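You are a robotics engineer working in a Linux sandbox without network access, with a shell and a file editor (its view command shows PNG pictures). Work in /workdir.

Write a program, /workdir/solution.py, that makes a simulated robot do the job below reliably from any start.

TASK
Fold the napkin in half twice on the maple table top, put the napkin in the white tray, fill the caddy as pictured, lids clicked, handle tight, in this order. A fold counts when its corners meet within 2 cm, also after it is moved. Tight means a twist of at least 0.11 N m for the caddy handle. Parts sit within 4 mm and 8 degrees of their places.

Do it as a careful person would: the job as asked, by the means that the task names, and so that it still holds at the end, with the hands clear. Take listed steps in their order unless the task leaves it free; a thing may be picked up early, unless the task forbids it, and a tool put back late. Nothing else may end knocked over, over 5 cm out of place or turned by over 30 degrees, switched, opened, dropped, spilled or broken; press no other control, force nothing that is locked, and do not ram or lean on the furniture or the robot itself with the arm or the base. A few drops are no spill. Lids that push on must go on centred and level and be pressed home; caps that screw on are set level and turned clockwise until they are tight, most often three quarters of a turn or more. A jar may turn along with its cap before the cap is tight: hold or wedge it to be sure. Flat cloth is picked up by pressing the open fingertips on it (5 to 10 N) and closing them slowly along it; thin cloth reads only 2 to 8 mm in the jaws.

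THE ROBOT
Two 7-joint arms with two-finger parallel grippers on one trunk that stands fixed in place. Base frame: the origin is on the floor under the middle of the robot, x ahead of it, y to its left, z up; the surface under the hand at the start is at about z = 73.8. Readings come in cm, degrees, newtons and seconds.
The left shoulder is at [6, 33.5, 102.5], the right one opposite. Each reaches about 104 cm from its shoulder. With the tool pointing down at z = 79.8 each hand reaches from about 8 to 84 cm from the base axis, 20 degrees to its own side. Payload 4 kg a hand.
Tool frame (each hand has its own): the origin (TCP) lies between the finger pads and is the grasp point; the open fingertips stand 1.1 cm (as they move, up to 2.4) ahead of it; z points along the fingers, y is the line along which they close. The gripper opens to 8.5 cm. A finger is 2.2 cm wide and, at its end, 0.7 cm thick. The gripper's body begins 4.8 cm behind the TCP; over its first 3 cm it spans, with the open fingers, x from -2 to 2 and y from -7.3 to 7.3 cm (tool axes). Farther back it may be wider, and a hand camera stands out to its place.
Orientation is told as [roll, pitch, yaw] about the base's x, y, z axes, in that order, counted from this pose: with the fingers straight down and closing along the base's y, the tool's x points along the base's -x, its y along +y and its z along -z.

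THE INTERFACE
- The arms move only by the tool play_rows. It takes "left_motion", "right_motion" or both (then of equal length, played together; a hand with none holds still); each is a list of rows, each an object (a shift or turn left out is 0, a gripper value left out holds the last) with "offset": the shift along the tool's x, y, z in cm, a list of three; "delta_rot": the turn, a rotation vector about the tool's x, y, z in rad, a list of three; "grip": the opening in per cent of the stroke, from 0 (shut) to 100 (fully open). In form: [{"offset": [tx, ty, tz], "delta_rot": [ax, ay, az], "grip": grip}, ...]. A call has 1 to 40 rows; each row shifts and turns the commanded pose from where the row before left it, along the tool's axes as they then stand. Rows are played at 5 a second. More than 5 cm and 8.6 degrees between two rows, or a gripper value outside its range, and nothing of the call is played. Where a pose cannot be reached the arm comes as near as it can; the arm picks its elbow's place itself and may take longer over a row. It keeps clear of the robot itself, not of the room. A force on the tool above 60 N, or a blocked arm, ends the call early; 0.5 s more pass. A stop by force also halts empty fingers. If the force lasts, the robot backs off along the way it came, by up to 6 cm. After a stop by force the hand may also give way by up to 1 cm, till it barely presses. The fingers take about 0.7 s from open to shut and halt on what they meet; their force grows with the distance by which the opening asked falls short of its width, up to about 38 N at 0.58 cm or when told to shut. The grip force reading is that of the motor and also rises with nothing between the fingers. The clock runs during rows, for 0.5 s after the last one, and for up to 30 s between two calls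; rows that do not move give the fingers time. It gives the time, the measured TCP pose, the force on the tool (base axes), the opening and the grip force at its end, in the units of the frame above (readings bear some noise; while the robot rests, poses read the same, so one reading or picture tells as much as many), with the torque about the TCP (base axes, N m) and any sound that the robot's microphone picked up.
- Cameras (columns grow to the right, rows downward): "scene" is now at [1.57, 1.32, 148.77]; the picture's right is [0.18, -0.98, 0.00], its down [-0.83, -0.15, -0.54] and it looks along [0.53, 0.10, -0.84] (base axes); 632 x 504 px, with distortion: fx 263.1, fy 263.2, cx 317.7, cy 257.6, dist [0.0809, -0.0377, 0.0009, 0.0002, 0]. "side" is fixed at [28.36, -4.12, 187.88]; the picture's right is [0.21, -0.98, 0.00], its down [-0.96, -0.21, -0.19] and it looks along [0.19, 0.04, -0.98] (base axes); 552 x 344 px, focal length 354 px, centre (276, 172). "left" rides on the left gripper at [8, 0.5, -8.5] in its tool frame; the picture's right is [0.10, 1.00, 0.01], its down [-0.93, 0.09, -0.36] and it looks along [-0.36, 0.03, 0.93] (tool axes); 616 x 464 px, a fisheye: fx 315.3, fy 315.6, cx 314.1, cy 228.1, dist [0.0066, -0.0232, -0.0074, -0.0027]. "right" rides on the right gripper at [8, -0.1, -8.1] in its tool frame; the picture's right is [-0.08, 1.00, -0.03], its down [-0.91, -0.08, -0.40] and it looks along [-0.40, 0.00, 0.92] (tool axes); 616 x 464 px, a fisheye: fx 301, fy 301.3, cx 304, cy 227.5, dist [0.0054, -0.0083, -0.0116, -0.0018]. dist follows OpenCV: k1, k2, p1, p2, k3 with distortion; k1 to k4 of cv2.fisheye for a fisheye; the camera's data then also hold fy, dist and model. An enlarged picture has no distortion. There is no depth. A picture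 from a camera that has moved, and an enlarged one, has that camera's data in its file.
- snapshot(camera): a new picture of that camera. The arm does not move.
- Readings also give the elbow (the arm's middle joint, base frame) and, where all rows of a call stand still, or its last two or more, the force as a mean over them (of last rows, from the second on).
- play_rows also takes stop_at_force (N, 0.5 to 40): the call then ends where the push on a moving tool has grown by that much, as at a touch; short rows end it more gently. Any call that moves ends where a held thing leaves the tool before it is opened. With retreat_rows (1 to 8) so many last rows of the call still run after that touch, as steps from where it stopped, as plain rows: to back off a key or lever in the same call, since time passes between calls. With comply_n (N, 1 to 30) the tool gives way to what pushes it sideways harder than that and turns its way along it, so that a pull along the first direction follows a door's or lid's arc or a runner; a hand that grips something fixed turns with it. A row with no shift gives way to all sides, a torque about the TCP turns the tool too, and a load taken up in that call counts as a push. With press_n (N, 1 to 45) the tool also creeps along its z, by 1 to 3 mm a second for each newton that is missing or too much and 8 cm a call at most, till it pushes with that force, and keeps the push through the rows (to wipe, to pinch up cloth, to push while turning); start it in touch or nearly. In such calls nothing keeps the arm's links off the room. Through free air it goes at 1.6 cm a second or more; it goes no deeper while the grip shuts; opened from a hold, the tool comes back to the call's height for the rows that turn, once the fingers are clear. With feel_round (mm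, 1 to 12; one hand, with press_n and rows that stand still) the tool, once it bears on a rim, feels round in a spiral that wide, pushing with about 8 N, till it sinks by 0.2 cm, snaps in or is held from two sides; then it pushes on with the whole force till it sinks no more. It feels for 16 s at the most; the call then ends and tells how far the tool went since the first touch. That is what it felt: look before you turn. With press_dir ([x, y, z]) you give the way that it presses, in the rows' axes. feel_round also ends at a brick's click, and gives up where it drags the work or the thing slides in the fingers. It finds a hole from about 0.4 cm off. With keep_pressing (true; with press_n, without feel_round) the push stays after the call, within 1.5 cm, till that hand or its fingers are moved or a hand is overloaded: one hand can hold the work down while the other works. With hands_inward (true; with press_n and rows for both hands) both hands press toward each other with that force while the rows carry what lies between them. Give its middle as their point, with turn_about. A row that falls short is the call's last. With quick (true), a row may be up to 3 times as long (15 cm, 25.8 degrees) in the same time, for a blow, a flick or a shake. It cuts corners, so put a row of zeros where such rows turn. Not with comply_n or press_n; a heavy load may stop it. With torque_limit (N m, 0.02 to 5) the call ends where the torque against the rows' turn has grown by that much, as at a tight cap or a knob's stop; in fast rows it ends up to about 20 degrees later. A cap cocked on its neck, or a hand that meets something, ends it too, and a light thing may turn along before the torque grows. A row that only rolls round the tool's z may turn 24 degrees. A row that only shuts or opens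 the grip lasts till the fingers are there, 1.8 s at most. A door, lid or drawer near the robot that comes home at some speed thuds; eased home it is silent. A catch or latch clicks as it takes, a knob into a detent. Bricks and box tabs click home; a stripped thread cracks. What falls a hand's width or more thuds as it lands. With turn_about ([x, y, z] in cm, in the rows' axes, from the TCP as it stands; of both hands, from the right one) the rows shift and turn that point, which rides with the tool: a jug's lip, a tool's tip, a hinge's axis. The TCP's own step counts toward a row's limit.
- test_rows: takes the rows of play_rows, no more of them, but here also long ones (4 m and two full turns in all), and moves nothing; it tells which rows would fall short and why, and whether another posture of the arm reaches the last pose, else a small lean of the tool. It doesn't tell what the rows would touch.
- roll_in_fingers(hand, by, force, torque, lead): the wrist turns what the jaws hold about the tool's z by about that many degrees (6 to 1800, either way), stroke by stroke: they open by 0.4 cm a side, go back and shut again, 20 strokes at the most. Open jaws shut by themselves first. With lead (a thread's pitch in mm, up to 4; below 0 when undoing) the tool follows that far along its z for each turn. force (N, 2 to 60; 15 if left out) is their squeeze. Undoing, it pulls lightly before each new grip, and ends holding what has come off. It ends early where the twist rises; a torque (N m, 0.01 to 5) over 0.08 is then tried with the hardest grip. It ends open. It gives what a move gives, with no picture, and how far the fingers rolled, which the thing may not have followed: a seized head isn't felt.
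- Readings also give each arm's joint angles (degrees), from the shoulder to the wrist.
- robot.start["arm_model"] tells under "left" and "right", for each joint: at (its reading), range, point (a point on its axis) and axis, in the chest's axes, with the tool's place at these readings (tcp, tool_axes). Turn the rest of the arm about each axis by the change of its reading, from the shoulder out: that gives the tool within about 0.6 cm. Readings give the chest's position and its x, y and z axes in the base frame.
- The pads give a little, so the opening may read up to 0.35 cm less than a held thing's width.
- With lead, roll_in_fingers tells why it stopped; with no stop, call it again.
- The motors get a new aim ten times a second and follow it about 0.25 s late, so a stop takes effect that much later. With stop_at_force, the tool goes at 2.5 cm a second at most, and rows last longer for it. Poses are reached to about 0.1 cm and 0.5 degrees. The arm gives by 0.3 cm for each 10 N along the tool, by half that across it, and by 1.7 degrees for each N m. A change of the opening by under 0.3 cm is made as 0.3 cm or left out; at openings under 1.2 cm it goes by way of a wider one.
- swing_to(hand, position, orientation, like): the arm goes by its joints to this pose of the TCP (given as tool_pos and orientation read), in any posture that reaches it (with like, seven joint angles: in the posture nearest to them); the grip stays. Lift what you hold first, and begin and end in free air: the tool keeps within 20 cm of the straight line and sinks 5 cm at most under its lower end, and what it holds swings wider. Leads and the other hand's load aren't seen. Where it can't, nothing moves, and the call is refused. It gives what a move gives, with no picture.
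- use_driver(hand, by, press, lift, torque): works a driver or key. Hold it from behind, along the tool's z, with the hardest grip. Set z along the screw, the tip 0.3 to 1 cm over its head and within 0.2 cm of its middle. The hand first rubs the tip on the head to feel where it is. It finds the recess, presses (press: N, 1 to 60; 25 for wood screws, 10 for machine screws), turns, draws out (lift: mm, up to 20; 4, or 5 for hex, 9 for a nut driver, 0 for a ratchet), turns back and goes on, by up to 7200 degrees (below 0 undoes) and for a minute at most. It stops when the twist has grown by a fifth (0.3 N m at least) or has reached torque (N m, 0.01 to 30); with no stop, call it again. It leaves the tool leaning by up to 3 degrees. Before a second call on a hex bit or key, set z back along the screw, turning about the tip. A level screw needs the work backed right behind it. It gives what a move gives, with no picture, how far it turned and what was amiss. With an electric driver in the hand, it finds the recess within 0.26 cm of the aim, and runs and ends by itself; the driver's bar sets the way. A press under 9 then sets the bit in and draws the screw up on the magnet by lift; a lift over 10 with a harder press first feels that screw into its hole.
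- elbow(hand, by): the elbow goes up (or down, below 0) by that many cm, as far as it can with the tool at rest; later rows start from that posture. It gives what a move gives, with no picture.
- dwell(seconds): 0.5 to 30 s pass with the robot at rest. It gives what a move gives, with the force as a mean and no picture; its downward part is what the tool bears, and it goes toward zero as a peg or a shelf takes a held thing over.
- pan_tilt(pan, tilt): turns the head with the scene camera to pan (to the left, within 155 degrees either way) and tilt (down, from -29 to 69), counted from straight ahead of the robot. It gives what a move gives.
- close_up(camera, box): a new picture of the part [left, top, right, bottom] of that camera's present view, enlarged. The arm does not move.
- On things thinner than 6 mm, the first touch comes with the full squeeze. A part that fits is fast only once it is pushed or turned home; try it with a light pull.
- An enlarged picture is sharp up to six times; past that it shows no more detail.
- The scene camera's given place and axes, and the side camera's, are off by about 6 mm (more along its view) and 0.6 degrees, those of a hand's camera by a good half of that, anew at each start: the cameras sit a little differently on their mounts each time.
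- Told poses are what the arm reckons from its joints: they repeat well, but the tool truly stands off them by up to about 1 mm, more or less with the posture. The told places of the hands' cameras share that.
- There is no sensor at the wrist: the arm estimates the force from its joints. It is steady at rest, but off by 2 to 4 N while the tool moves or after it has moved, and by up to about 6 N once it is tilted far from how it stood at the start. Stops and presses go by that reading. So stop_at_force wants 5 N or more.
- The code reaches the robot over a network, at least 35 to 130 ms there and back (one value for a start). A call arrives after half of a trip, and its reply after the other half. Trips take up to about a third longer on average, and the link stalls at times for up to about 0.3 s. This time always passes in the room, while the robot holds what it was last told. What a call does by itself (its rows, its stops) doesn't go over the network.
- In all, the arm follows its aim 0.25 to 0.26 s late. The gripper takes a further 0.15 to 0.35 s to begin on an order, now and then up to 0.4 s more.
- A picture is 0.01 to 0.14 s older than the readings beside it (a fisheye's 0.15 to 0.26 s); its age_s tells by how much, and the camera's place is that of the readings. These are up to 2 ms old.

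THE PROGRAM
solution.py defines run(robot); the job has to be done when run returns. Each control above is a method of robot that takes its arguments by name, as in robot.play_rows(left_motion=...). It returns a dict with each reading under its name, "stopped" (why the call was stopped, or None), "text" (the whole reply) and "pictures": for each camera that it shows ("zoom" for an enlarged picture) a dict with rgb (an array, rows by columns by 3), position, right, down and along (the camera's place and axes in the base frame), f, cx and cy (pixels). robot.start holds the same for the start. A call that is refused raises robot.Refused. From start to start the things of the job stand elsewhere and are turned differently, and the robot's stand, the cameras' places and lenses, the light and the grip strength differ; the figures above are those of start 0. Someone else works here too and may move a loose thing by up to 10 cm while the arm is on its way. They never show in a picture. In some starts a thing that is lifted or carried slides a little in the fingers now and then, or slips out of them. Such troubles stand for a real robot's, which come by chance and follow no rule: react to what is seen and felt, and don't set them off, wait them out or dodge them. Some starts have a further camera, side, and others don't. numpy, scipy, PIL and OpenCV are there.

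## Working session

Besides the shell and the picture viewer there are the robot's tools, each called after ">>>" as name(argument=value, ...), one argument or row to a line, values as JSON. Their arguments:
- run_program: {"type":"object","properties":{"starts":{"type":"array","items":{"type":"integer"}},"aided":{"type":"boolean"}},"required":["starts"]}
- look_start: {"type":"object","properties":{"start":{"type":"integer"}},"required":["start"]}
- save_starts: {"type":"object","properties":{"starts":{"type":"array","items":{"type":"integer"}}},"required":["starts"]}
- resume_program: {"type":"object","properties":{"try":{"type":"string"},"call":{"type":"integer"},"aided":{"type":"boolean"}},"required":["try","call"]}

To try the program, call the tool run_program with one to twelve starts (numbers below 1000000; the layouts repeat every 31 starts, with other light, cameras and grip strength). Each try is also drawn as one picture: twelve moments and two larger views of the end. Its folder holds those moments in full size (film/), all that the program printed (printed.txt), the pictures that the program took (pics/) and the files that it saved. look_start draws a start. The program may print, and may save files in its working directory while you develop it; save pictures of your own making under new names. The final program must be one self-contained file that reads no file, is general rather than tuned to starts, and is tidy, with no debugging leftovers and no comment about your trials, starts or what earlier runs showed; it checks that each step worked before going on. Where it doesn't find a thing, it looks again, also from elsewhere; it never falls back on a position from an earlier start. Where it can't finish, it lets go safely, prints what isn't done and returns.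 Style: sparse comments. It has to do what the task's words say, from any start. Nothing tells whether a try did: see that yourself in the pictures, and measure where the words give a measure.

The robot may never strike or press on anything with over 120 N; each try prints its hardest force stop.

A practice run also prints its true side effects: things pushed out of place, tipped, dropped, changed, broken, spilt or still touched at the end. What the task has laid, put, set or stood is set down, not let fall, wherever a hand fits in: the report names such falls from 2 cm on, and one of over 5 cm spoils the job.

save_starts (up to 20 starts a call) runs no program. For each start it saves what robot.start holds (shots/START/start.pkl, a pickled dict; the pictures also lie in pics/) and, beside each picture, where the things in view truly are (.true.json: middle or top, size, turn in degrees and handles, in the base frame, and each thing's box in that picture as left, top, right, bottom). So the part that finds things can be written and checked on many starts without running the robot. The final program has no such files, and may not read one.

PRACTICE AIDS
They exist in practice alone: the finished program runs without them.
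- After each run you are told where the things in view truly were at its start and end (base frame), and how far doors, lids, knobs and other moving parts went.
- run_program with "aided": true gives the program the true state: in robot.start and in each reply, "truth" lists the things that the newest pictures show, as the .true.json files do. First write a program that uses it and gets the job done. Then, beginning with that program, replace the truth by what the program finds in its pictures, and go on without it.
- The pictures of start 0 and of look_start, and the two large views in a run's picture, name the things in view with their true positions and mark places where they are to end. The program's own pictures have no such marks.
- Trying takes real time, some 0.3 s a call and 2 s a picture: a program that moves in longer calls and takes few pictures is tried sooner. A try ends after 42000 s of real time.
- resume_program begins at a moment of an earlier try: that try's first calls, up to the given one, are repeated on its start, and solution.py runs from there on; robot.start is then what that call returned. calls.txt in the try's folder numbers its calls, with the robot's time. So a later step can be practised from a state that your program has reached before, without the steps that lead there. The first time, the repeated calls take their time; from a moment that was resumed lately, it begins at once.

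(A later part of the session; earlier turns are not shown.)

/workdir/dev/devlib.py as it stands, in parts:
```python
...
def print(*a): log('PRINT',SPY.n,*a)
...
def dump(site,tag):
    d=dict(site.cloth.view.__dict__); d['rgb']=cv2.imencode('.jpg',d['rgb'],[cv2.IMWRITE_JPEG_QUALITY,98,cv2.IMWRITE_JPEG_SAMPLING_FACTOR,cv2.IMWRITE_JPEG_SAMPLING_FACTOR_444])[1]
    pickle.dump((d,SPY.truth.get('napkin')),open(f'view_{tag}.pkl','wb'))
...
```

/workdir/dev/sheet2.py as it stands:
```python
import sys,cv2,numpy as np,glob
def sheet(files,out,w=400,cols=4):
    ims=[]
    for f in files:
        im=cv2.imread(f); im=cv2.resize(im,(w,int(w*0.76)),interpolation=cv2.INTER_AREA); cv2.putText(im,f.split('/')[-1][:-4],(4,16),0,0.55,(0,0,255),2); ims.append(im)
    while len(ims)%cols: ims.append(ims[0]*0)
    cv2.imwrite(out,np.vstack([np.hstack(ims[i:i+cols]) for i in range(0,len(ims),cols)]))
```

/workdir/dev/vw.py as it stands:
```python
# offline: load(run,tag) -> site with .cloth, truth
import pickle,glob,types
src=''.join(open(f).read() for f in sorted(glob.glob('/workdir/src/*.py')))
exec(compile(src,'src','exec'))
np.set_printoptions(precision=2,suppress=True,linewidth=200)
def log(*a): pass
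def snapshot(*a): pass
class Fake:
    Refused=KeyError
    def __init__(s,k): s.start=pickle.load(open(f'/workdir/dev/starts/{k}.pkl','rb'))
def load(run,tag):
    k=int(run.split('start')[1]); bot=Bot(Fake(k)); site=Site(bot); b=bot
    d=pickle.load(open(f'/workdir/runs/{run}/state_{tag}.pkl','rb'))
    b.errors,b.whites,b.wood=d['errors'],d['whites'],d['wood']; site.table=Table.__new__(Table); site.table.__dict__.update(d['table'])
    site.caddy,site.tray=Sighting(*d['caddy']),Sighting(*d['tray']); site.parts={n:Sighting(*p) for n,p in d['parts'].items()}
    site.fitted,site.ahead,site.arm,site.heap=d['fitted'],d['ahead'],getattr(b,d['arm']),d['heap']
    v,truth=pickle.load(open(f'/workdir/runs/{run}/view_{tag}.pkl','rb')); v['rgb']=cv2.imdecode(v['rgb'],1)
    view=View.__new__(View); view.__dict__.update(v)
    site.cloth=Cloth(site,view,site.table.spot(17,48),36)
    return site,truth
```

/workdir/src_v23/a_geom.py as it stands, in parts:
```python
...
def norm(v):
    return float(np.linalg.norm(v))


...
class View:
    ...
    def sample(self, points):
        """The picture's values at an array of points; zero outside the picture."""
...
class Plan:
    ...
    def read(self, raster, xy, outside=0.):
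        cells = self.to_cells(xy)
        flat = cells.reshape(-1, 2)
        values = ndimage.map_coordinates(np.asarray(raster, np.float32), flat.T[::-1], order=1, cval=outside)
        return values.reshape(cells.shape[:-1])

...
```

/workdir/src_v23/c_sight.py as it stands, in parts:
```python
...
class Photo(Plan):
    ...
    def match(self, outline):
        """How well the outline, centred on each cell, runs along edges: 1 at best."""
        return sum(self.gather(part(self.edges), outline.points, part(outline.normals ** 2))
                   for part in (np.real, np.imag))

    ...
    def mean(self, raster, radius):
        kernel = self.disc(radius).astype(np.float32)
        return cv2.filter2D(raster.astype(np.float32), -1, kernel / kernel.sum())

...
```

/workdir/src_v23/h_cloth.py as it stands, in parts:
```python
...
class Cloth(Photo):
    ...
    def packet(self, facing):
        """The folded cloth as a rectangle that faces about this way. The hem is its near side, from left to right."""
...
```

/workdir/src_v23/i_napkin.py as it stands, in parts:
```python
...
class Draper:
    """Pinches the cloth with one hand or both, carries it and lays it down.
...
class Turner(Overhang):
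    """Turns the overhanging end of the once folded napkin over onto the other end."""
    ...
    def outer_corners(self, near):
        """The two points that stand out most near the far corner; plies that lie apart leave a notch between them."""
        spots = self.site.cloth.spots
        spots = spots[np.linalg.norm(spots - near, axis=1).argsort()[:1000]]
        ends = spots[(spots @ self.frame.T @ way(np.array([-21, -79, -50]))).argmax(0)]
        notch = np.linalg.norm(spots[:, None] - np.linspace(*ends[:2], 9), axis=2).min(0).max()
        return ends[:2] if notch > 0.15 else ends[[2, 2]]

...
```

View /tmp/s.png

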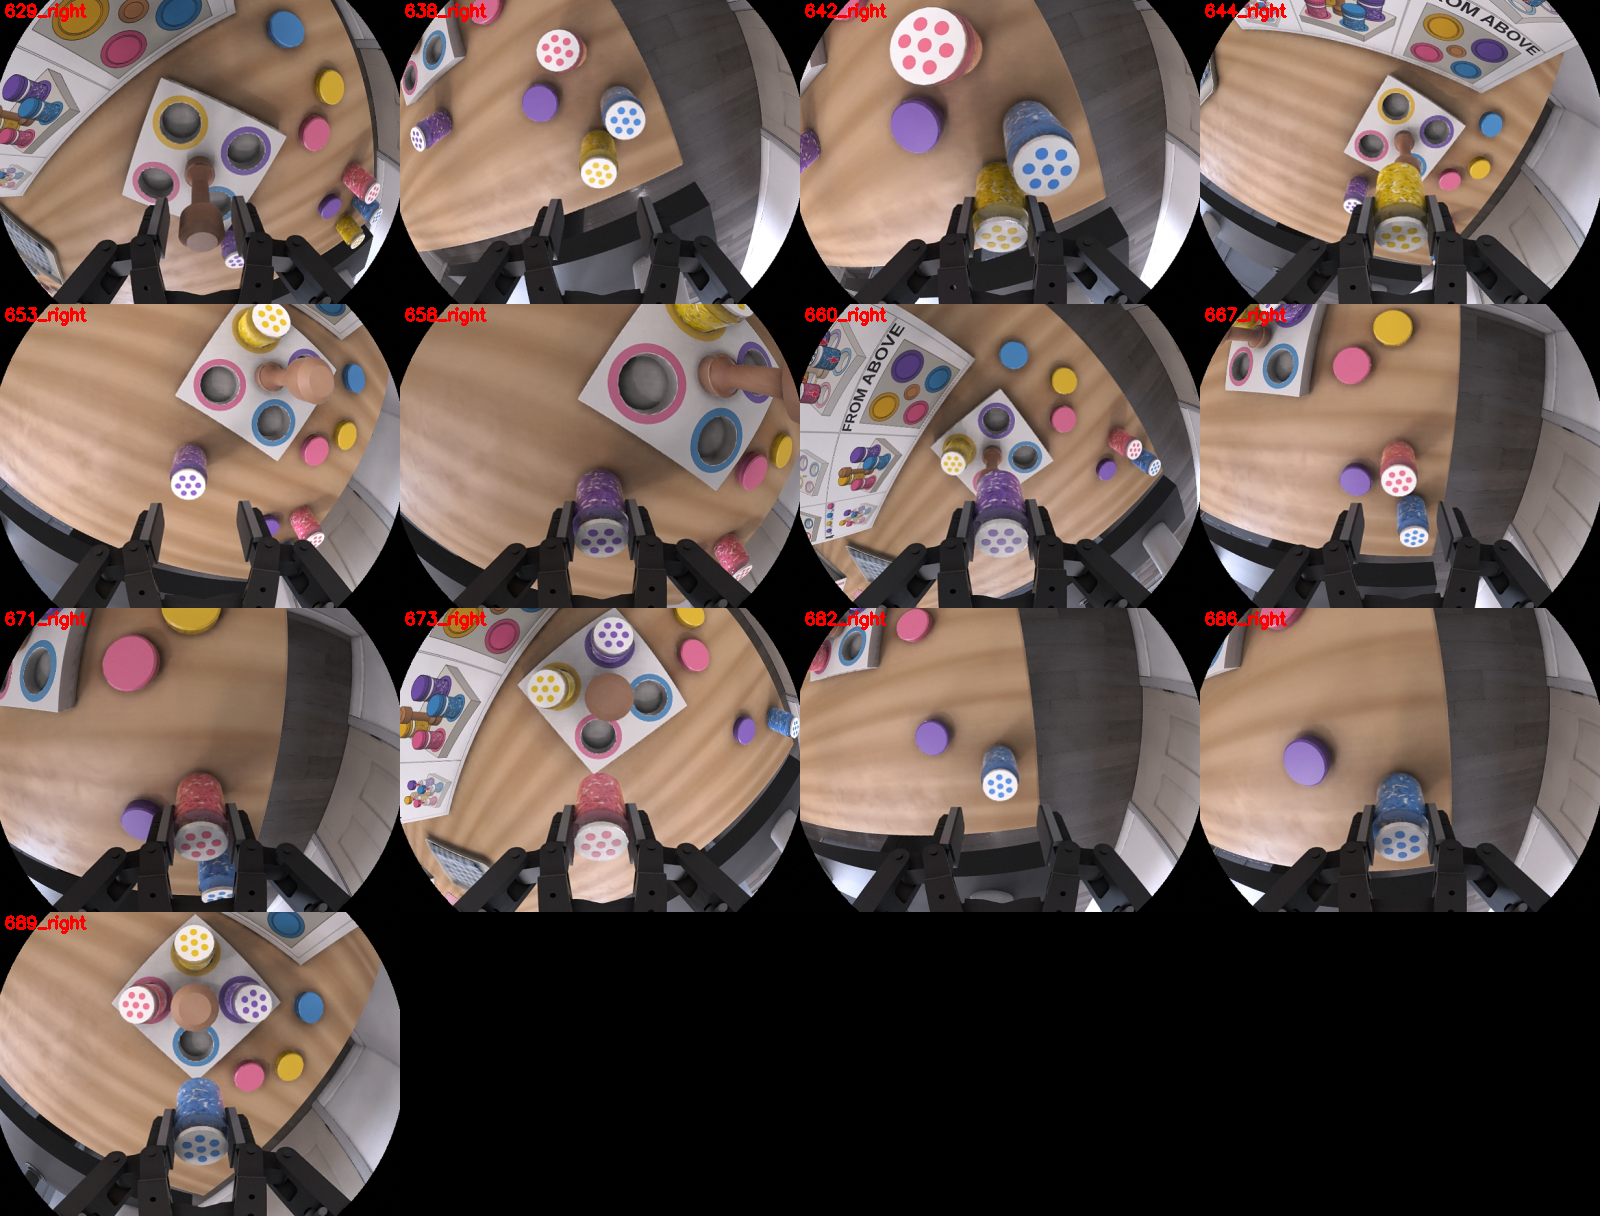

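```bash
cd /workdir && cat >> dev/sheet2.py <<'EOF'
def pics(run):
    fs=sorted(glob.glob(f'/workdir/runs/{run}/pics/*.png'),key=lambda f:int(f.split('/')[-1].split('_')[0]))
    pc=[c for c in (l.split() for l in open(f'/workdir/runs/{run}/calls.txt')) if c[3] in('snapshot','close_up')]
    return [(int(c[0]),float(c[1]),f) for c,f in zip(pc,fs[len(fs)-len(pc):])]
EOF
python3 - <<'EOF'
exec(open('/workdir/dev/sheet2.py').read())
sel=[p for p in pics('158_start255') if p[0]>=638 and p[1]<1400 and 'zoom' not in p[2]]
print([(c,t,f.split('/')[-1]) for c,t,f in sel])
sheet([p[2] for p in sel],'/tmp/s.png',380,4)
EOF
awk '$1>655 && $2<1385 && $4!="close_up"' runs/158_start255/calls.txt | tr '\n' ';'
```

```text
[(639, 1288.2, '696_right.png'), (643, 1293.2, '700_right.png'), (645, 1296.9, '702_right.png'), (657, 1315.4, '714_right.png'), (659, 1318.2, '716_scene.png'), (669, 1326.0, '726_right.png'), (671, 1328.2, '728_right.png'), (681, 1349.1, '738_right.png'), (692, 1368.8, '749_right.png'), (700, 1382.6, '757_scene.png'), (710, 1392.7, '767_right.png')]
656 1315.3 s play_rows;657 1315.4 s snapshot;658 1318.1 s play_rows;659 1318.2 s snapshot;668 1325.9 s play_rows;669 1326.0 s snapshot;670 1328.1 s play_rows;671 1328.2 s snapshot;672 1329.2 s play_rows;673 1331.8 s play_rows;674 1333.7 s play_rows;675 1338.1 s play_rows;676 1341.3 s play_rows;677 1343.6 s play_rows;678 1344.6 s play_rows;679 1345.8 s play_rows;680 1349.0 s play_rows;681 1349.1 s snapshot;682 1349.9 s play_rows;683 1352.5 s play_rows;684 1354.4 s play_rows;685 1355.6 s play_rows;686 1359.0 s play_rows;687 1360.2 s play_rows;688 1362.3 s play_rows;689 1363.5 s play_rows;690 1365.1 s play_rows;691 1368.7 s play_rows;692 1368.8 s snapshot;693 1369.7 s play_rows;694 1372.2 s play_rows;695 1374.0 s play_rows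;696 1375.6 s play_rows;697 1376.8 s play_rows;698 1377.9 s dwell;699 1382.5 s play_rows;700 1382.6 s snapshot;
```

View /tmp/s.png

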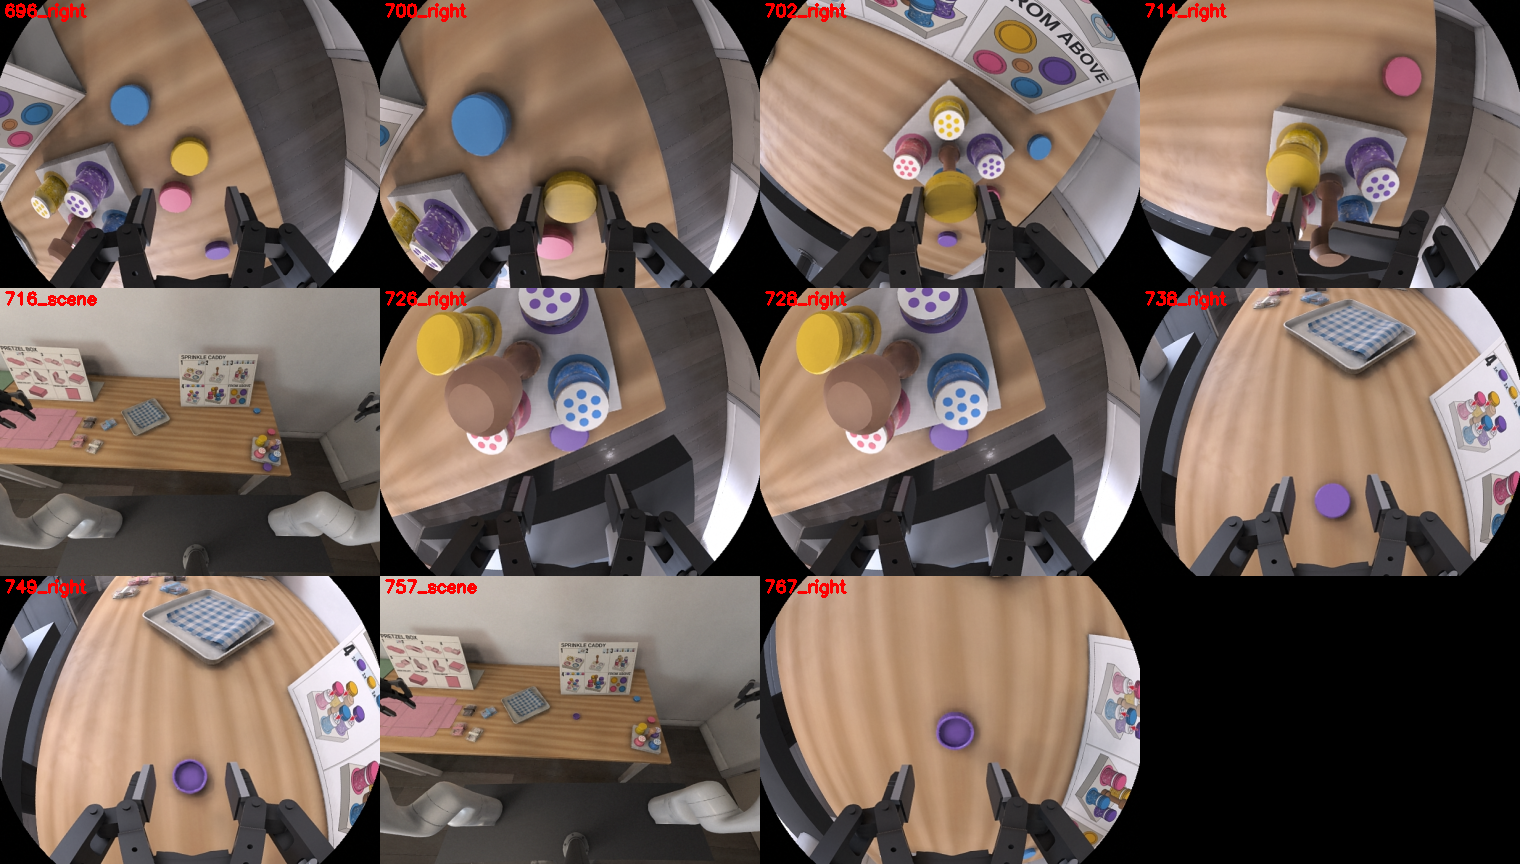

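```bash
cd /workdir && sed -n 1,146p src/h_cloth.py; grep -n "^CADDY\|HANDLE_LENGTH\|^TRAY\|^SHAKER\|^LID" src/d_find.py | head -8; python3 - <<'EOF'
exec(open('/workdir/dev/sheet2.py').read())
for run in ('158_start250','158_start256'):
    P=pics(run)
    print(run,' '.join('%d:%s'%(c,f.split('/')[-1][:-4].replace('_zoom','z').replace('_scene','S').replace('_right','R').replace('_left','L')) for c,t,f in P if 150<c<720))
EOF
```

```text
NAPKIN, CHECK, HEM = 32., 1.165, 0.855

Corner = collections.namedtuple('Corner', 'xy yaw score plain')
Packet = collections.namedtuple('Packet', 'hem yaw length depth area flatness')
Border = collections.namedtuple('Border', 'xy yaw plainness')


def standard(values):
    values = values - values.mean(-1, keepdims=True)
    return values / (np.linalg.norm(values, axis=-1, keepdims=True) + 1e-9)


def checkedness(blue, window):
    """How well the samples in a window show stripes along both of its axes, from 0 to about 1."""
    waves = [np.abs(standard(blue) @ np.exp(1j * np.pi * part(window) / CHECK)) for part in (np.real, np.imag)]
    return 2 * np.min(waves, 0) / np.sqrt(len(window))


class Cloth(Photo):
    """The checked napkin as a picture shows it."""

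    def __init__(self, site, view, middle, half):
        self.table = table = site.table
        self.eye = view.eye
        self.view = view  # DEV
        super().__init__(view, middle, half, site.level(0.2), 0.15)
        self.blue = -self.tint.real - self.tint.imag
        open_top = table.in_view(view, self.xy, table.z, 5) & (self.rgb.max(2) > 25)
        open_top &= ~self.covered(view, table.z, site.posts(['napkin', 'tray']))
        checks = open_top & (self.blue > 0.2) & (hue_gap(self.tint, 'blue') < 35)
        checks = self.reshaped(self.reshaped(checks, cv2.MORPH_OPEN, 0.15), cv2.MORPH_CLOSE, 1.1)
        near = ndimage.distance_transform_edt(~self.largest(checks)) * self.cell
        bare = ~self.covered(view, table.z, site.posts(['napkin'])) & ~site.in_tray(self.xy, 0.)
        bare &= (table.local(self.xy)[..., 0] > -0.3) | (self.rgb.max(2) > 0.75 * np.median(self.rgb.max(2)[near < 1]))
        pale = table.woodiness(self.tint) < 0.5
        self.mask = self.largest(self.reshaped(open_top & pale & (near <= 1.9 * bare), cv2.MORPH_OPEN, 0.3))
        self.spots = self.xy[self.mask]
        self.area = len(self.spots) * self.cell ** 2

    def reshaped(self, mask, operation, radius):
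        return cv2.morphologyEx(mask.astype(np.uint8), operation, self.disc(radius)) > 0

    @staticmethod
    def largest(mask):
        labels, count = ndimage.label(mask)
        return labels == 1 + np.argmax(np.bincount(labels.ravel(), minlength=2)[1:])

    def covered(self, view, z, posts):
        """The cells that these posts hide."""
        mask = np.zeros((self.n, self.n), np.uint8)
        for *xy, radius, top in posts:
            ends = self.to_cells([xy, view.eye[:2] + (xy - view.eye[:2]) * (view.eye[2] - z) / (view.eye[2] - z - top)])
            cv2.line(mask, *np.round(ends).astype(int).tolist(), 1, int(2 * radius / self.cell) + 2)
        return mask > 0

    def pick(self, raster, places):
        cells = (places - complex(*self.origin)) / self.cell + (0.5 + 0.5j)
        return raster[cells.imag.astype(int).clip(0, self.n - 1), cells.real.astype(int).clip(0, self.n - 1)]

    def likely_corners(self):
        """Places that look like the napkin's own corners. Their edges run along yaw and yaw + 90 degrees."""
        steps = HEM + (np.arange(-2, 9) + 0.5) * CHECK / 3
        patch = np.add.outer(steps, 1j * steps).ravel()
        patch = patch[np.abs(patch) < 4.3]
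        around = np.r_[steps - 0.5j, 1j * steps - 0.5]
        first, second = ((-1) ** ((part(patch) - HEM) // CHECK) for part in (np.real, np.imag))
        patterns = standard(np.array([first + second, first - second]))
        share = self.mean(self.mask, 2.5)
        rim = self.reshaped(self.mask, cv2.MORPH_DILATE, 0.7) & (share > 0.14) & (share < 0.33)
        places, yaws = self.xy[rim] @ [1, 1j], np.arange(0, 360, 4)
        scores = np.zeros((self.n, self.n))
        kinds = np.zeros((self.n, self.n), int)
        trials = []
        for spin in np.exp(1j * np.radians(yaws)):
            inner, outer = (np.add.outer(places, offsets * spin) for offsets in (patch, around))
            shape = self.pick(self.mask, inner).mean(1) ** 2 * (1 - self.pick(self.mask, outer).mean(1))
            trials += list(np.abs(patterns @ standard(self.pick(self.blue, inner)).T) * shape)
        scores[rim], kinds[rim] = np.max(trials, 0), np.argmax(trials, 0)
        return [Corner(xy, yaws[kinds[cell] // 2], score, kinds[cell] % 2 == 0)
                for xy, cell, score in self.peaks(scores, 0.55, 6, 3.) if self.table.local(xy)[0] > -2.5]

    @property
    def corners(self):
        """The corners that lie flat and free."""
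        return [corner for corner in self.likely_corners if corner.score > 0.7]

    def near_corners(self):
        """The two corners of a whole hem that lies stretched out nearest to the robot, or none."""
        def is_hem(a, b):
            length, course = norm(a.xy - b.xy), heading(b.xy - a.xy)
            askew = max(abs(wrap(course - a.yaw)), abs(wrap(course + 90 - b.yaw)))
            if NAPKIN - 0.9 < length < NAPKIN + 1.5 and askew < 12:
                return a.score + b.score > 1.35
            return a.plain != b.plain and 22 < length < NAPKIN + 1.5 and askew < 30 and min(a.score, b.score) > 0.7

        pairs = [pair for pair in itertools.permutations(self.likely_corners, 2) if is_hem(*pair)]
        return min(pairs, key=lambda pair: self.table.local(pair[0].xy + pair[1].xy)[0], default=())

    def footprint(self):
        """The spots that are cloth even if the heap stands up and hides the table behind it."""
        sight = self.spots - self.eye[:2]
        return self.spots[self.read(self.mask, self.spots + 2.2 * sight / (self.eye[2] - self.table.z)) > 0.5]

    def border(self):
        """Points a centimetre apart, anticlockwise round the cloth, and how plainly each lies on a straight hem."""
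        line = max(cv2.findContours(self.mask.astype(np.uint8), cv2.RETR_EXTERNAL, cv2.CHAIN_APPROX_NONE)[0], key=len)
        line = ndimage.gaussian_filter1d(self.to_xy(line[::-1, 0]), 2, axis=0, mode='wrap') @ [1, 1j]
        walked = np.cumsum(np.abs(line - np.roll(line, 1)))
        line = np.interp(np.arange(1, walked[-1]), walked, line)
        chords = np.roll(line, -3) - np.roll(line, 3)
        window = np.add.outer(np.arange(-7.5, 8), 1j * np.arange(1, 9)).ravel() * CHECK / 4
        blue = self.pick(self.blue, line[:, None] + np.outer(chords / np.abs(chords), window))
        plainness = checkedness(blue, window) * np.interp(np.abs(chords), [5.5, 5.85], [0, 1])
        return Border(np.c_[line.real, line.imag], np.degrees(np.angle(chords)), plainness)

    def inner_spots(self):
        depth = ndimage.distance_transform_edt(self.mask) * self.cell
        return self.xy[depth >= min(6., 0.9 * depth.max())]

    def packet(self, facing):
        """The folded cloth as a rectangle that faces about this way. The hem is its near side, from left to right."""
        yaw = facing + wrap(cv2.minAreaRect(self.spots.astype(np.float32))[2] - facing, 90)
        ahead, aside = (self.spots @ way(yaw + np.array([0, 90]))).T
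        hem = []
        for side in (1, -1):
            near = ahead[side * aside > (side * aside).max() - 4].min()
            hem.append(spun((near, side * (side * aside[ahead < near + 4]).max()), yaw))
        depths = [np.ptp(ahead[np.abs(aside - middle) < 1]) for middle in np.percentile(aside, [15, 30, 50, 70, 85])]
        return Packet(np.array(hem), heading(hem[0] - hem[1]) - 90, norm(hem[0] - hem[1]), np.median(depths), self.area,
                      max(self.regularity(self.spots.mean(0), yaw + tweak) for tweak in range(-8, 9, 2)))

    def regularity(self, middle, yaw):
        """How evenly the checks run on round about a place."""
        window = np.add.outer(np.arange(-15, 15), 1j * np.arange(-15, 15)).ravel() * CHECK / 3
        return checkedness(self.pick(self.blue, complex(*middle) + window * complex(*way(yaw))), window)

    def posts(self):
        """The heap as upright cylinders, highest in its middle."""
        depth = (ndimage.distance_transform_edt(self.mask) * self.cell)[::8, ::8]
        keep = (depth > 0.5) & ((depth < 2) | (np.indices(depth.shape) % 2 == 0).all(0))
        return [(*xy, min(d, 2.), min(1 + d, 4.5)) for xy, d in zip(self.xy[::8, ::8][keep], depth[keep])]
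3:LID_RADIUS, LID_HEIGHT = 1.95, 1.4
4:SHAKER_RADIUS, SHAKER_HEIGHT = 1.8, 6.
5:CADDY_HALF, CADDY_HEIGHT = 6.5, 2.4
6:TRAY_HALF, TRAY_HEIGHT = 10.75, 2.
7:HANDLE_RADIUS, HANDLE_LENGTH = 1.4, 9.2
9:LID_PROFILE = [(-0.7, 1.8), (-0.55, 1.95), (0.7, 1.95)]
15:CADDY = sum((RING.placed(well) for well in WELLS.values()), Outline.square(CADDY_HALF, 0.6))
16:TRAY = Outline.square(TRAY_HALF, 2.)
158_start250 153:186z 154:187z 155:188z 161:195z 162:196z 163:197z 169:204z 170:205z 171:206z 184:220z 192:229z 193:230z 194:231z 195:232z 196:233z 197:234z 206:244z 222:262z 242:284z 244:286z 250:292S 251:293z 252:294z 253:295z 254:296z 255:297z 256:298z 257:299z 258:300z 276:319z 281:324z 292:336z 293:337z 294:338z 300:345z 301:346z 302:347z 308:353z 309:354z 310:355z 324:370z 332:379z 333:380z 334:381z 335:382z 336:383z 337:384z 346:393z 352:400S 353:401z 354:402z 355:403z 356:404z 357:405z 358:406z 359:407z 360:408z 370:418z 372:420z 387:437z 408:459z 410:461z 416:467S 417:468z 418:469z 419:470z 420:471z 421:472z 422:473z 423:474z 424:475z 441:492z 446:498z 457:509z 458:510z 459:511z 465:518z 466:519z 467:520z 473:526z 474:527z 475:528z 484:537z 486:539z 501:555z 519:574z 521:576z 527:582S 528:583z 529:584z 530:585z 531:586z 532:587z 533:588z 534:589z 535:590z 553:608z 558:613z 569:625z 570:626z 571:627z 577:633z 578:634z 579:635z 585:641z 586:642z 587:643z 600:657z 612:669z 613:670z 614:671z 615:672z 616:673z 617:674z 623:681z 624:682z 625:683z 637:695z 638:696z 639:697z 651:709z 652:710z 653:711z 663:722z 665:724z 667:726z 669:728z 671:730z 673:732z 675:734z 677:736z 679:738z 681:740z 683:742z 685:744z 687:746z 692:751z 693:752z 694:753z 696:755R 698:757R 708:767R 710:770R
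158_start256 156:190z 174:210z 176:212z 182:218S 183:219z 184:220z 185:221z 186:222z 187:223z 188:224z 189:225z 190:226z 208:245z 213:251z 224:263z 225:264z 226:265z 232:272z 233:273z 234:274z 240:280z 241:281z 242:282z 256:297z 264:306z 265:307z 266:308z 267:309z 268:310z 269:311z 278:321z 291:335z 310:355z 312:357z 318:363S 319:364z 320:365z 321:366z 322:367z 323:368z 324:369z 325:370z 326:371z 342:388z 347:393z 358:405z 359:406z 360:407z 366:413z 367:414z 368:415z 374:421z 375:422z 376:423z 390:438z 398:446z 399:447z 400:448z 401:449z 402:450z 403:451z 409:458z 410:459z 411:460z 421:470z 423:472z 425:474z 427:477z 429:479z 431:481z 433:483z 435:485z 437:487z 439:489z 441:491z 443:493z 448:498z 449:499z 450:500z 452:502R 462:512R 464:515R 475:526R 480:531R 485:536R 492:543R 499:551R 506:558R 513:565R 520:572R 527:580R 534:587R 541:594R 568:621R 577:631R 581:635R 583:637R 590:644R 594:648R 596:650R 603:657R 607:661R 609:664R 616:671R 624:679S 625:680z 626:681z 627:682z 628:683z 629:684z 630:685z 631:686z 632:687z 634:689R 638:693R 640:695R 647:702R 651:706R 653:708R 666:721R 670:725R 672:727R 684:740R 688:744R 690:746R 702:758R 706:762R 708:764R
```

```bash
cd /workdir && python3 - <<'EOF'
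exec(open('/workdir/dev/sheet2.py').read())
f=lambda r,n:f'/workdir/runs/158_start{r}/pics/{n}_zoom.png'
sheet([f(256,n) for n in (423,438,451,460,500)]+[f(250,n) for n in (643,657,674,683,697,711,753)],'/tmp/s.png',470,4)
EOF
```

```text
(no output)
```

View /tmp/s.png

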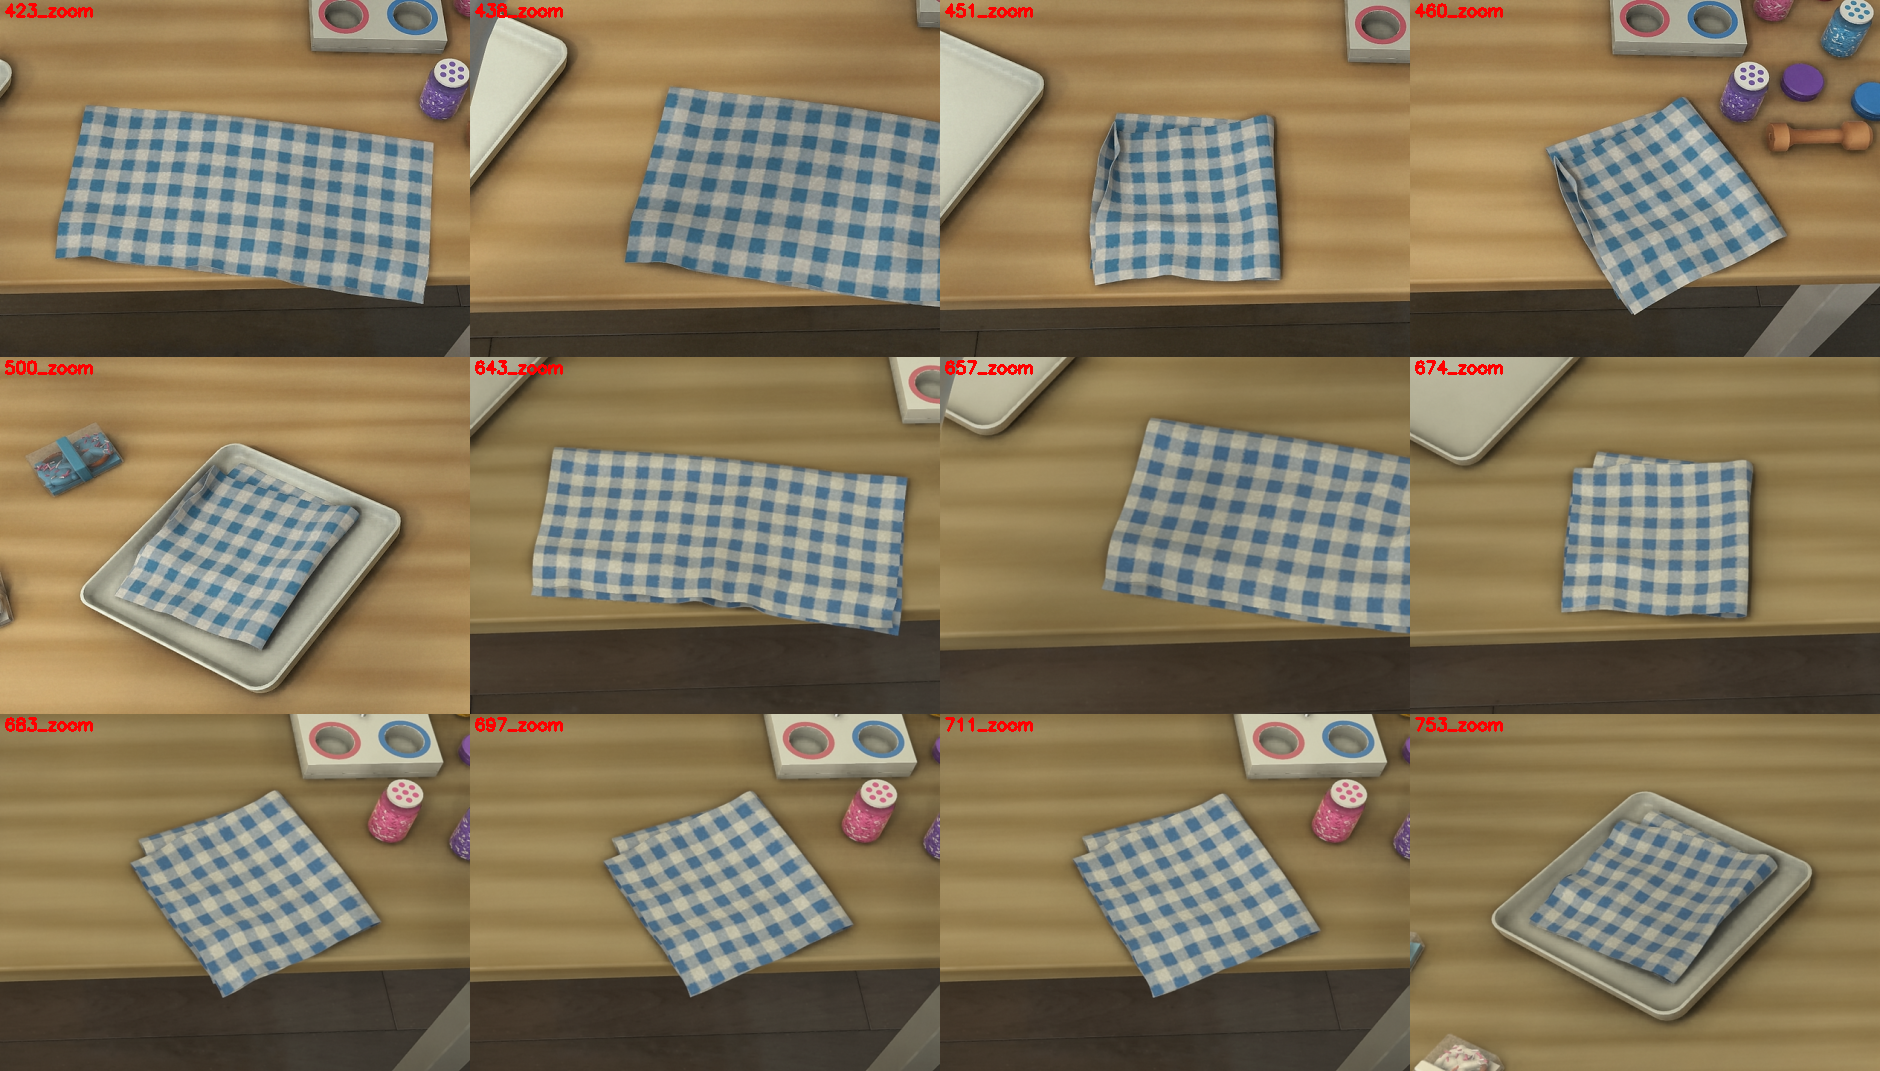

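```bash
cd /workdir && cat > dev/s1.py <<'EOF'
import glob,re,pickle
rows=[]
for f in sorted(glob.glob('/workdir/runs/1[3-5]*/log.txt')):
    L=[l.strip() for l in open(f) if not l.startswith('  #')]
    run=f.split('/')[-2]
    for i,l in enumerate(L):
        if l.startswith('pull'):
            naps=[];seen=None;towed=False;pk=[]
            for m in L[i+1:]:
                if m.startswith(('take ','pinched','pull')): break
                if m.startswith('seen spread'): seen=float(m.split()[-1])
                if m.startswith('track'): towed=True
                if m.startswith('packet'): pk.append(m)
                g=re.match(r'NAP (\d+) call \d+ (\S+) .*spread (\S+)',m)
                if g: naps.append((int(g[1]),float(g[2]),float(g[3]),towed))
                elif m.startswith('NAP'): naps.append((int(m.split()[1]),0,99,towed))
            if len(naps)>1: rows.append((run,seen,naps,pk))
pickle.dump(rows,open('/tmp/rows.pkl','wb'))
print(len(rows))
acc=[r for r in rows if r[2][-1][3]]
print(len(acc))
for r in sorted([r for r in rows if r[1] is not None],key=lambda r:r[1]):
    n=r[2]; print('%.1f/%.1f/%s'%(r[1],n[1][2],('%.1f'%n[-1][2]) if n[-1][3] else '-'),end='  ')
print()
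print(' '.join('%.1f>%.1f'%(r[2][1][2],r[2][-1][2]) for r in sorted(acc,key=lambda r:r[2][1][2]) if int(r[0][:3])>=140))
EOF
python3 dev/s1.py
```

```text
Traceback (most recent call last):
  File "/workdir/dev/s1.py", line 16, in <module>
    elif m.startswith('NAP'): naps.append((int(m.split()[1]),0,99,towed))
                                           ~~~^^^^^^^^^^^^^^
ValueError: invalid literal for int() with base 10: 'FAILED'
```

```bash
cd /workdir && sed -i "s/elif m.startswith('NAP'):/elif re.match(r'NAP \\\\d',m):/" dev/s1.py && python3 dev/s1.py; grep -n -A14 "def corner_zoom" dev/devlib.py
```

```text
100
54
0.0/32.1/-  0.1/1.8/1.2  0.1/0.5/0.8  0.1/1.1/1.8  0.1/3.1/3.2  0.2/0.6/0.4  0.3/0.5/-  0.3/4.6/-  0.4/31.7/-  0.4/0.9/1.0  0.5/1.4/1.9  0.6/2.1/2.3  0.6/0.9/0.7  0.7/7.0/-  0.8/1.2/1.0  0.8/0.8/-  0.8/0.9/-  0.9/2.0/-  0.9/0.8/1.0  0.9/0.9/0.9  1.0/1.0/1.7  1.1/0.9/1.1  1.1/1.0/1.1  1.1/1.8/1.4  1.1/0.7/6.6  1.2/1.0/2.1  1.3/1.5/-  1.5/1.2/-  1.5/1.4/1.5  1.5/1.0/1.1  1.6/0.9/1.9  1.6/1.3/1.6  1.8/2.3/1.2  2.0/1.7/1.9  2.1/1.9/2.0  2.2/2.4/-  2.3/1.7/-  2.3/2.6/-  2.5/0.7/-  2.7/0.4/-  
0.5>0.8 0.6>0.4 0.7>6.6 0.8>0.9 0.8>1.0 0.9>1.9 0.9>1.1 0.9>1.0 0.9>0.7 0.9>0.9 1.0>1.0 1.0>1.1 1.0>2.1 1.0>1.1 1.0>1.7 1.1>1.1 1.1>1.5 1.1>1.0 1.1>1.8 1.2>1.5 1.2>1.0 1.3>0.9 1.3>1.7 1.3>1.6 1.4>1.4 1.4>1.3 1.4>1.1 1.4>1.5 1.4>1.9 1.5>1.7 1.5>1.7 1.5>1.3 1.5>1.6 1.6>1.7 1.7>1.9 1.7>1.9 1.8>1.9 1.8>1.4 1.8>1.2 1.9>3.4 1.9>2.0 1.9>2.0 2.1>1.8 2.1>2.3 2.2>2.1 2.3>2.4 2.3>1.2 2.6>2.4 3.1>3.2
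133:def corner_zoom(site):
134-    return
135-    if not SPY.truth: return
136-    c=np.array(SPY.truth['napkin']['own_corners']); v=site.bot.zoom('scene',c.mean(0),5); keep(v)
137-    d=dict(v.__dict__); d['rgb']=cv2.imencode('.png',d['rgb'])[1]; pickle.dump((d,c),open(f'corner_{SHOTS[0]-1}.pkl','wb'))
138-def in_hand(site,arm):
139-    if not SPY.truth: return
140-    c=np.array(SPY.truth['napkin']['own_corners']); y,l=yaw_and_lean(arm.axes)
141-    if norm(c.mean(0)-arm.tip)<5: log('  inhand',' '.join('%.1f,%.1f,%.1f'%tuple(p) for p in (c-arm.tip)@arm.axes),'spread %.1f'%np.linalg.norm(c[:,None]-c,axis=2).max(),'yaw %d lean %d h %.1f g %.2f'%(y,norm(l),arm.tip[2]-site.table.z,arm.gap))
```

```bash
cd /workdir && nproc && cat > dev/s2.py <<'EOF'
exec(open('dev/vw.py').read())
import multiprocessing as mp
rows=pickle.load(open('/tmp/rows.pkl','rb'))
def job(r):
    run,seen,naps,pk=r
    if naps[1][2]>4: return None
    try:
        S=[load(run,naps[0][0]+d) for d in (-1,0,1)]
    except Exception as e:
        return None
    tb=S[0][0].table
    C=[np.array(t['napkin']['own_corners']) if isinstance(t,dict) else np.array(t) for s,t in S]
    strip=S[0][0].cloth.packet(tb.yaw); sq=S[2][0].cloth.packet(tb.yaw)
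    side=1 if norm(strip.hem[1]-C[2].mean(0)[:2])<10 else -1
    arm=S[0][0].bot.left if side>0 else S[0][0].bot.right
    corner,target=strip.hem[::side]
    T=Turner(Draper(S[1][0]),arm,corner,strip.yaw); target=target+T.DRIFT@T.frame
    lower=T.outer_corners(target)
    T.site=S[2][0]; outer=T.outer_corners(lower.mean(0))
    moved=np.linalg.norm(C[2]-C[0],axis=1)>15
    o=lower.mean(0)
    out=dict(run=run,tag=naps[1][0],true=naps[1][2],final=naps[-1][2] if naps[-1][3] else None,strip=tuple(strip),sq=tuple(sq),lower=lower,outer=outer,frame=T.frame,C=C,moved=moved,side=side,z=tb.z,
             spots=[s.cloth.spots.astype(np.float32) for s,t in S])
    g=np.stack(np.meshgrid(np.arange(-18,4,0.08),np.arange(19,-3,-0.08)),-1)@T.frame+o
    out['im']=S[2][0].cloth.view.sample(np.dstack([g,np.full(g.shape[:2],tb.z+0.2)]))
    return out
with mp.Pool() as p: D=[d for d in p.map(job,rows) if d]
pickle.dump(D,open('/tmp/D.pkl','wb'))
for d in sorted(D,key=lambda d:d['true']):
    o=d['lower'].mean(0); F=d['frame']; rel=(d['C'][2][:,:2]-o)@F.T
    f=lambda a:' '.join('%4.1f,%4.1f'%tuple(p) for p in a)
    print(d['run'][:3],d['run'][9:].ljust(3),'%.1f'%d['true'],d['final'] or ' - ','seen %.1f'%pdist([*d['lower'],*d['outer']]).max(),'| %.1f %.1f %.2f|'%(d['strip'][2]-32,d['strip'][3]-16,d['strip'][5]),'%.1f %.1f %3.0f %.2f'%(d['sq'][2]-16,d['sq'][3]-16,d['sq'][4],d['sq'][5]),'| L',f(rel[~d['moved']]),'U',f(rel[d['moved']]),'z%.1f'%np.ptp(d['C'][2][:,2]))
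EOF
time python3 dev/s2.py
```

```text
2multiprocessing.pool.RemoteTraceback: 
"""
Traceback (most recent call last):
  File "/workdir/dev/s2.py", line 12, in job
    C=[np.array(t['napkin']['own_corners']) if isinstance(t,dict) else np.array(t) for s,t in S]
                ~^^^^^^^^^^
KeyError: 'napkin'
"""

The above exception was the direct cause of the following exception:

Traceback (most recent call last):
  File "/workdir/dev/s2.py", line 27, in <module>
    with mp.Pool() as p: D=[d for d in p.map(job,rows) if d]
                                       ~~~~~^^^^^^^^^^
KeyError: 'napkin'

real	0m1.633s
user	0m2.170s
sys	0m0.333s
```

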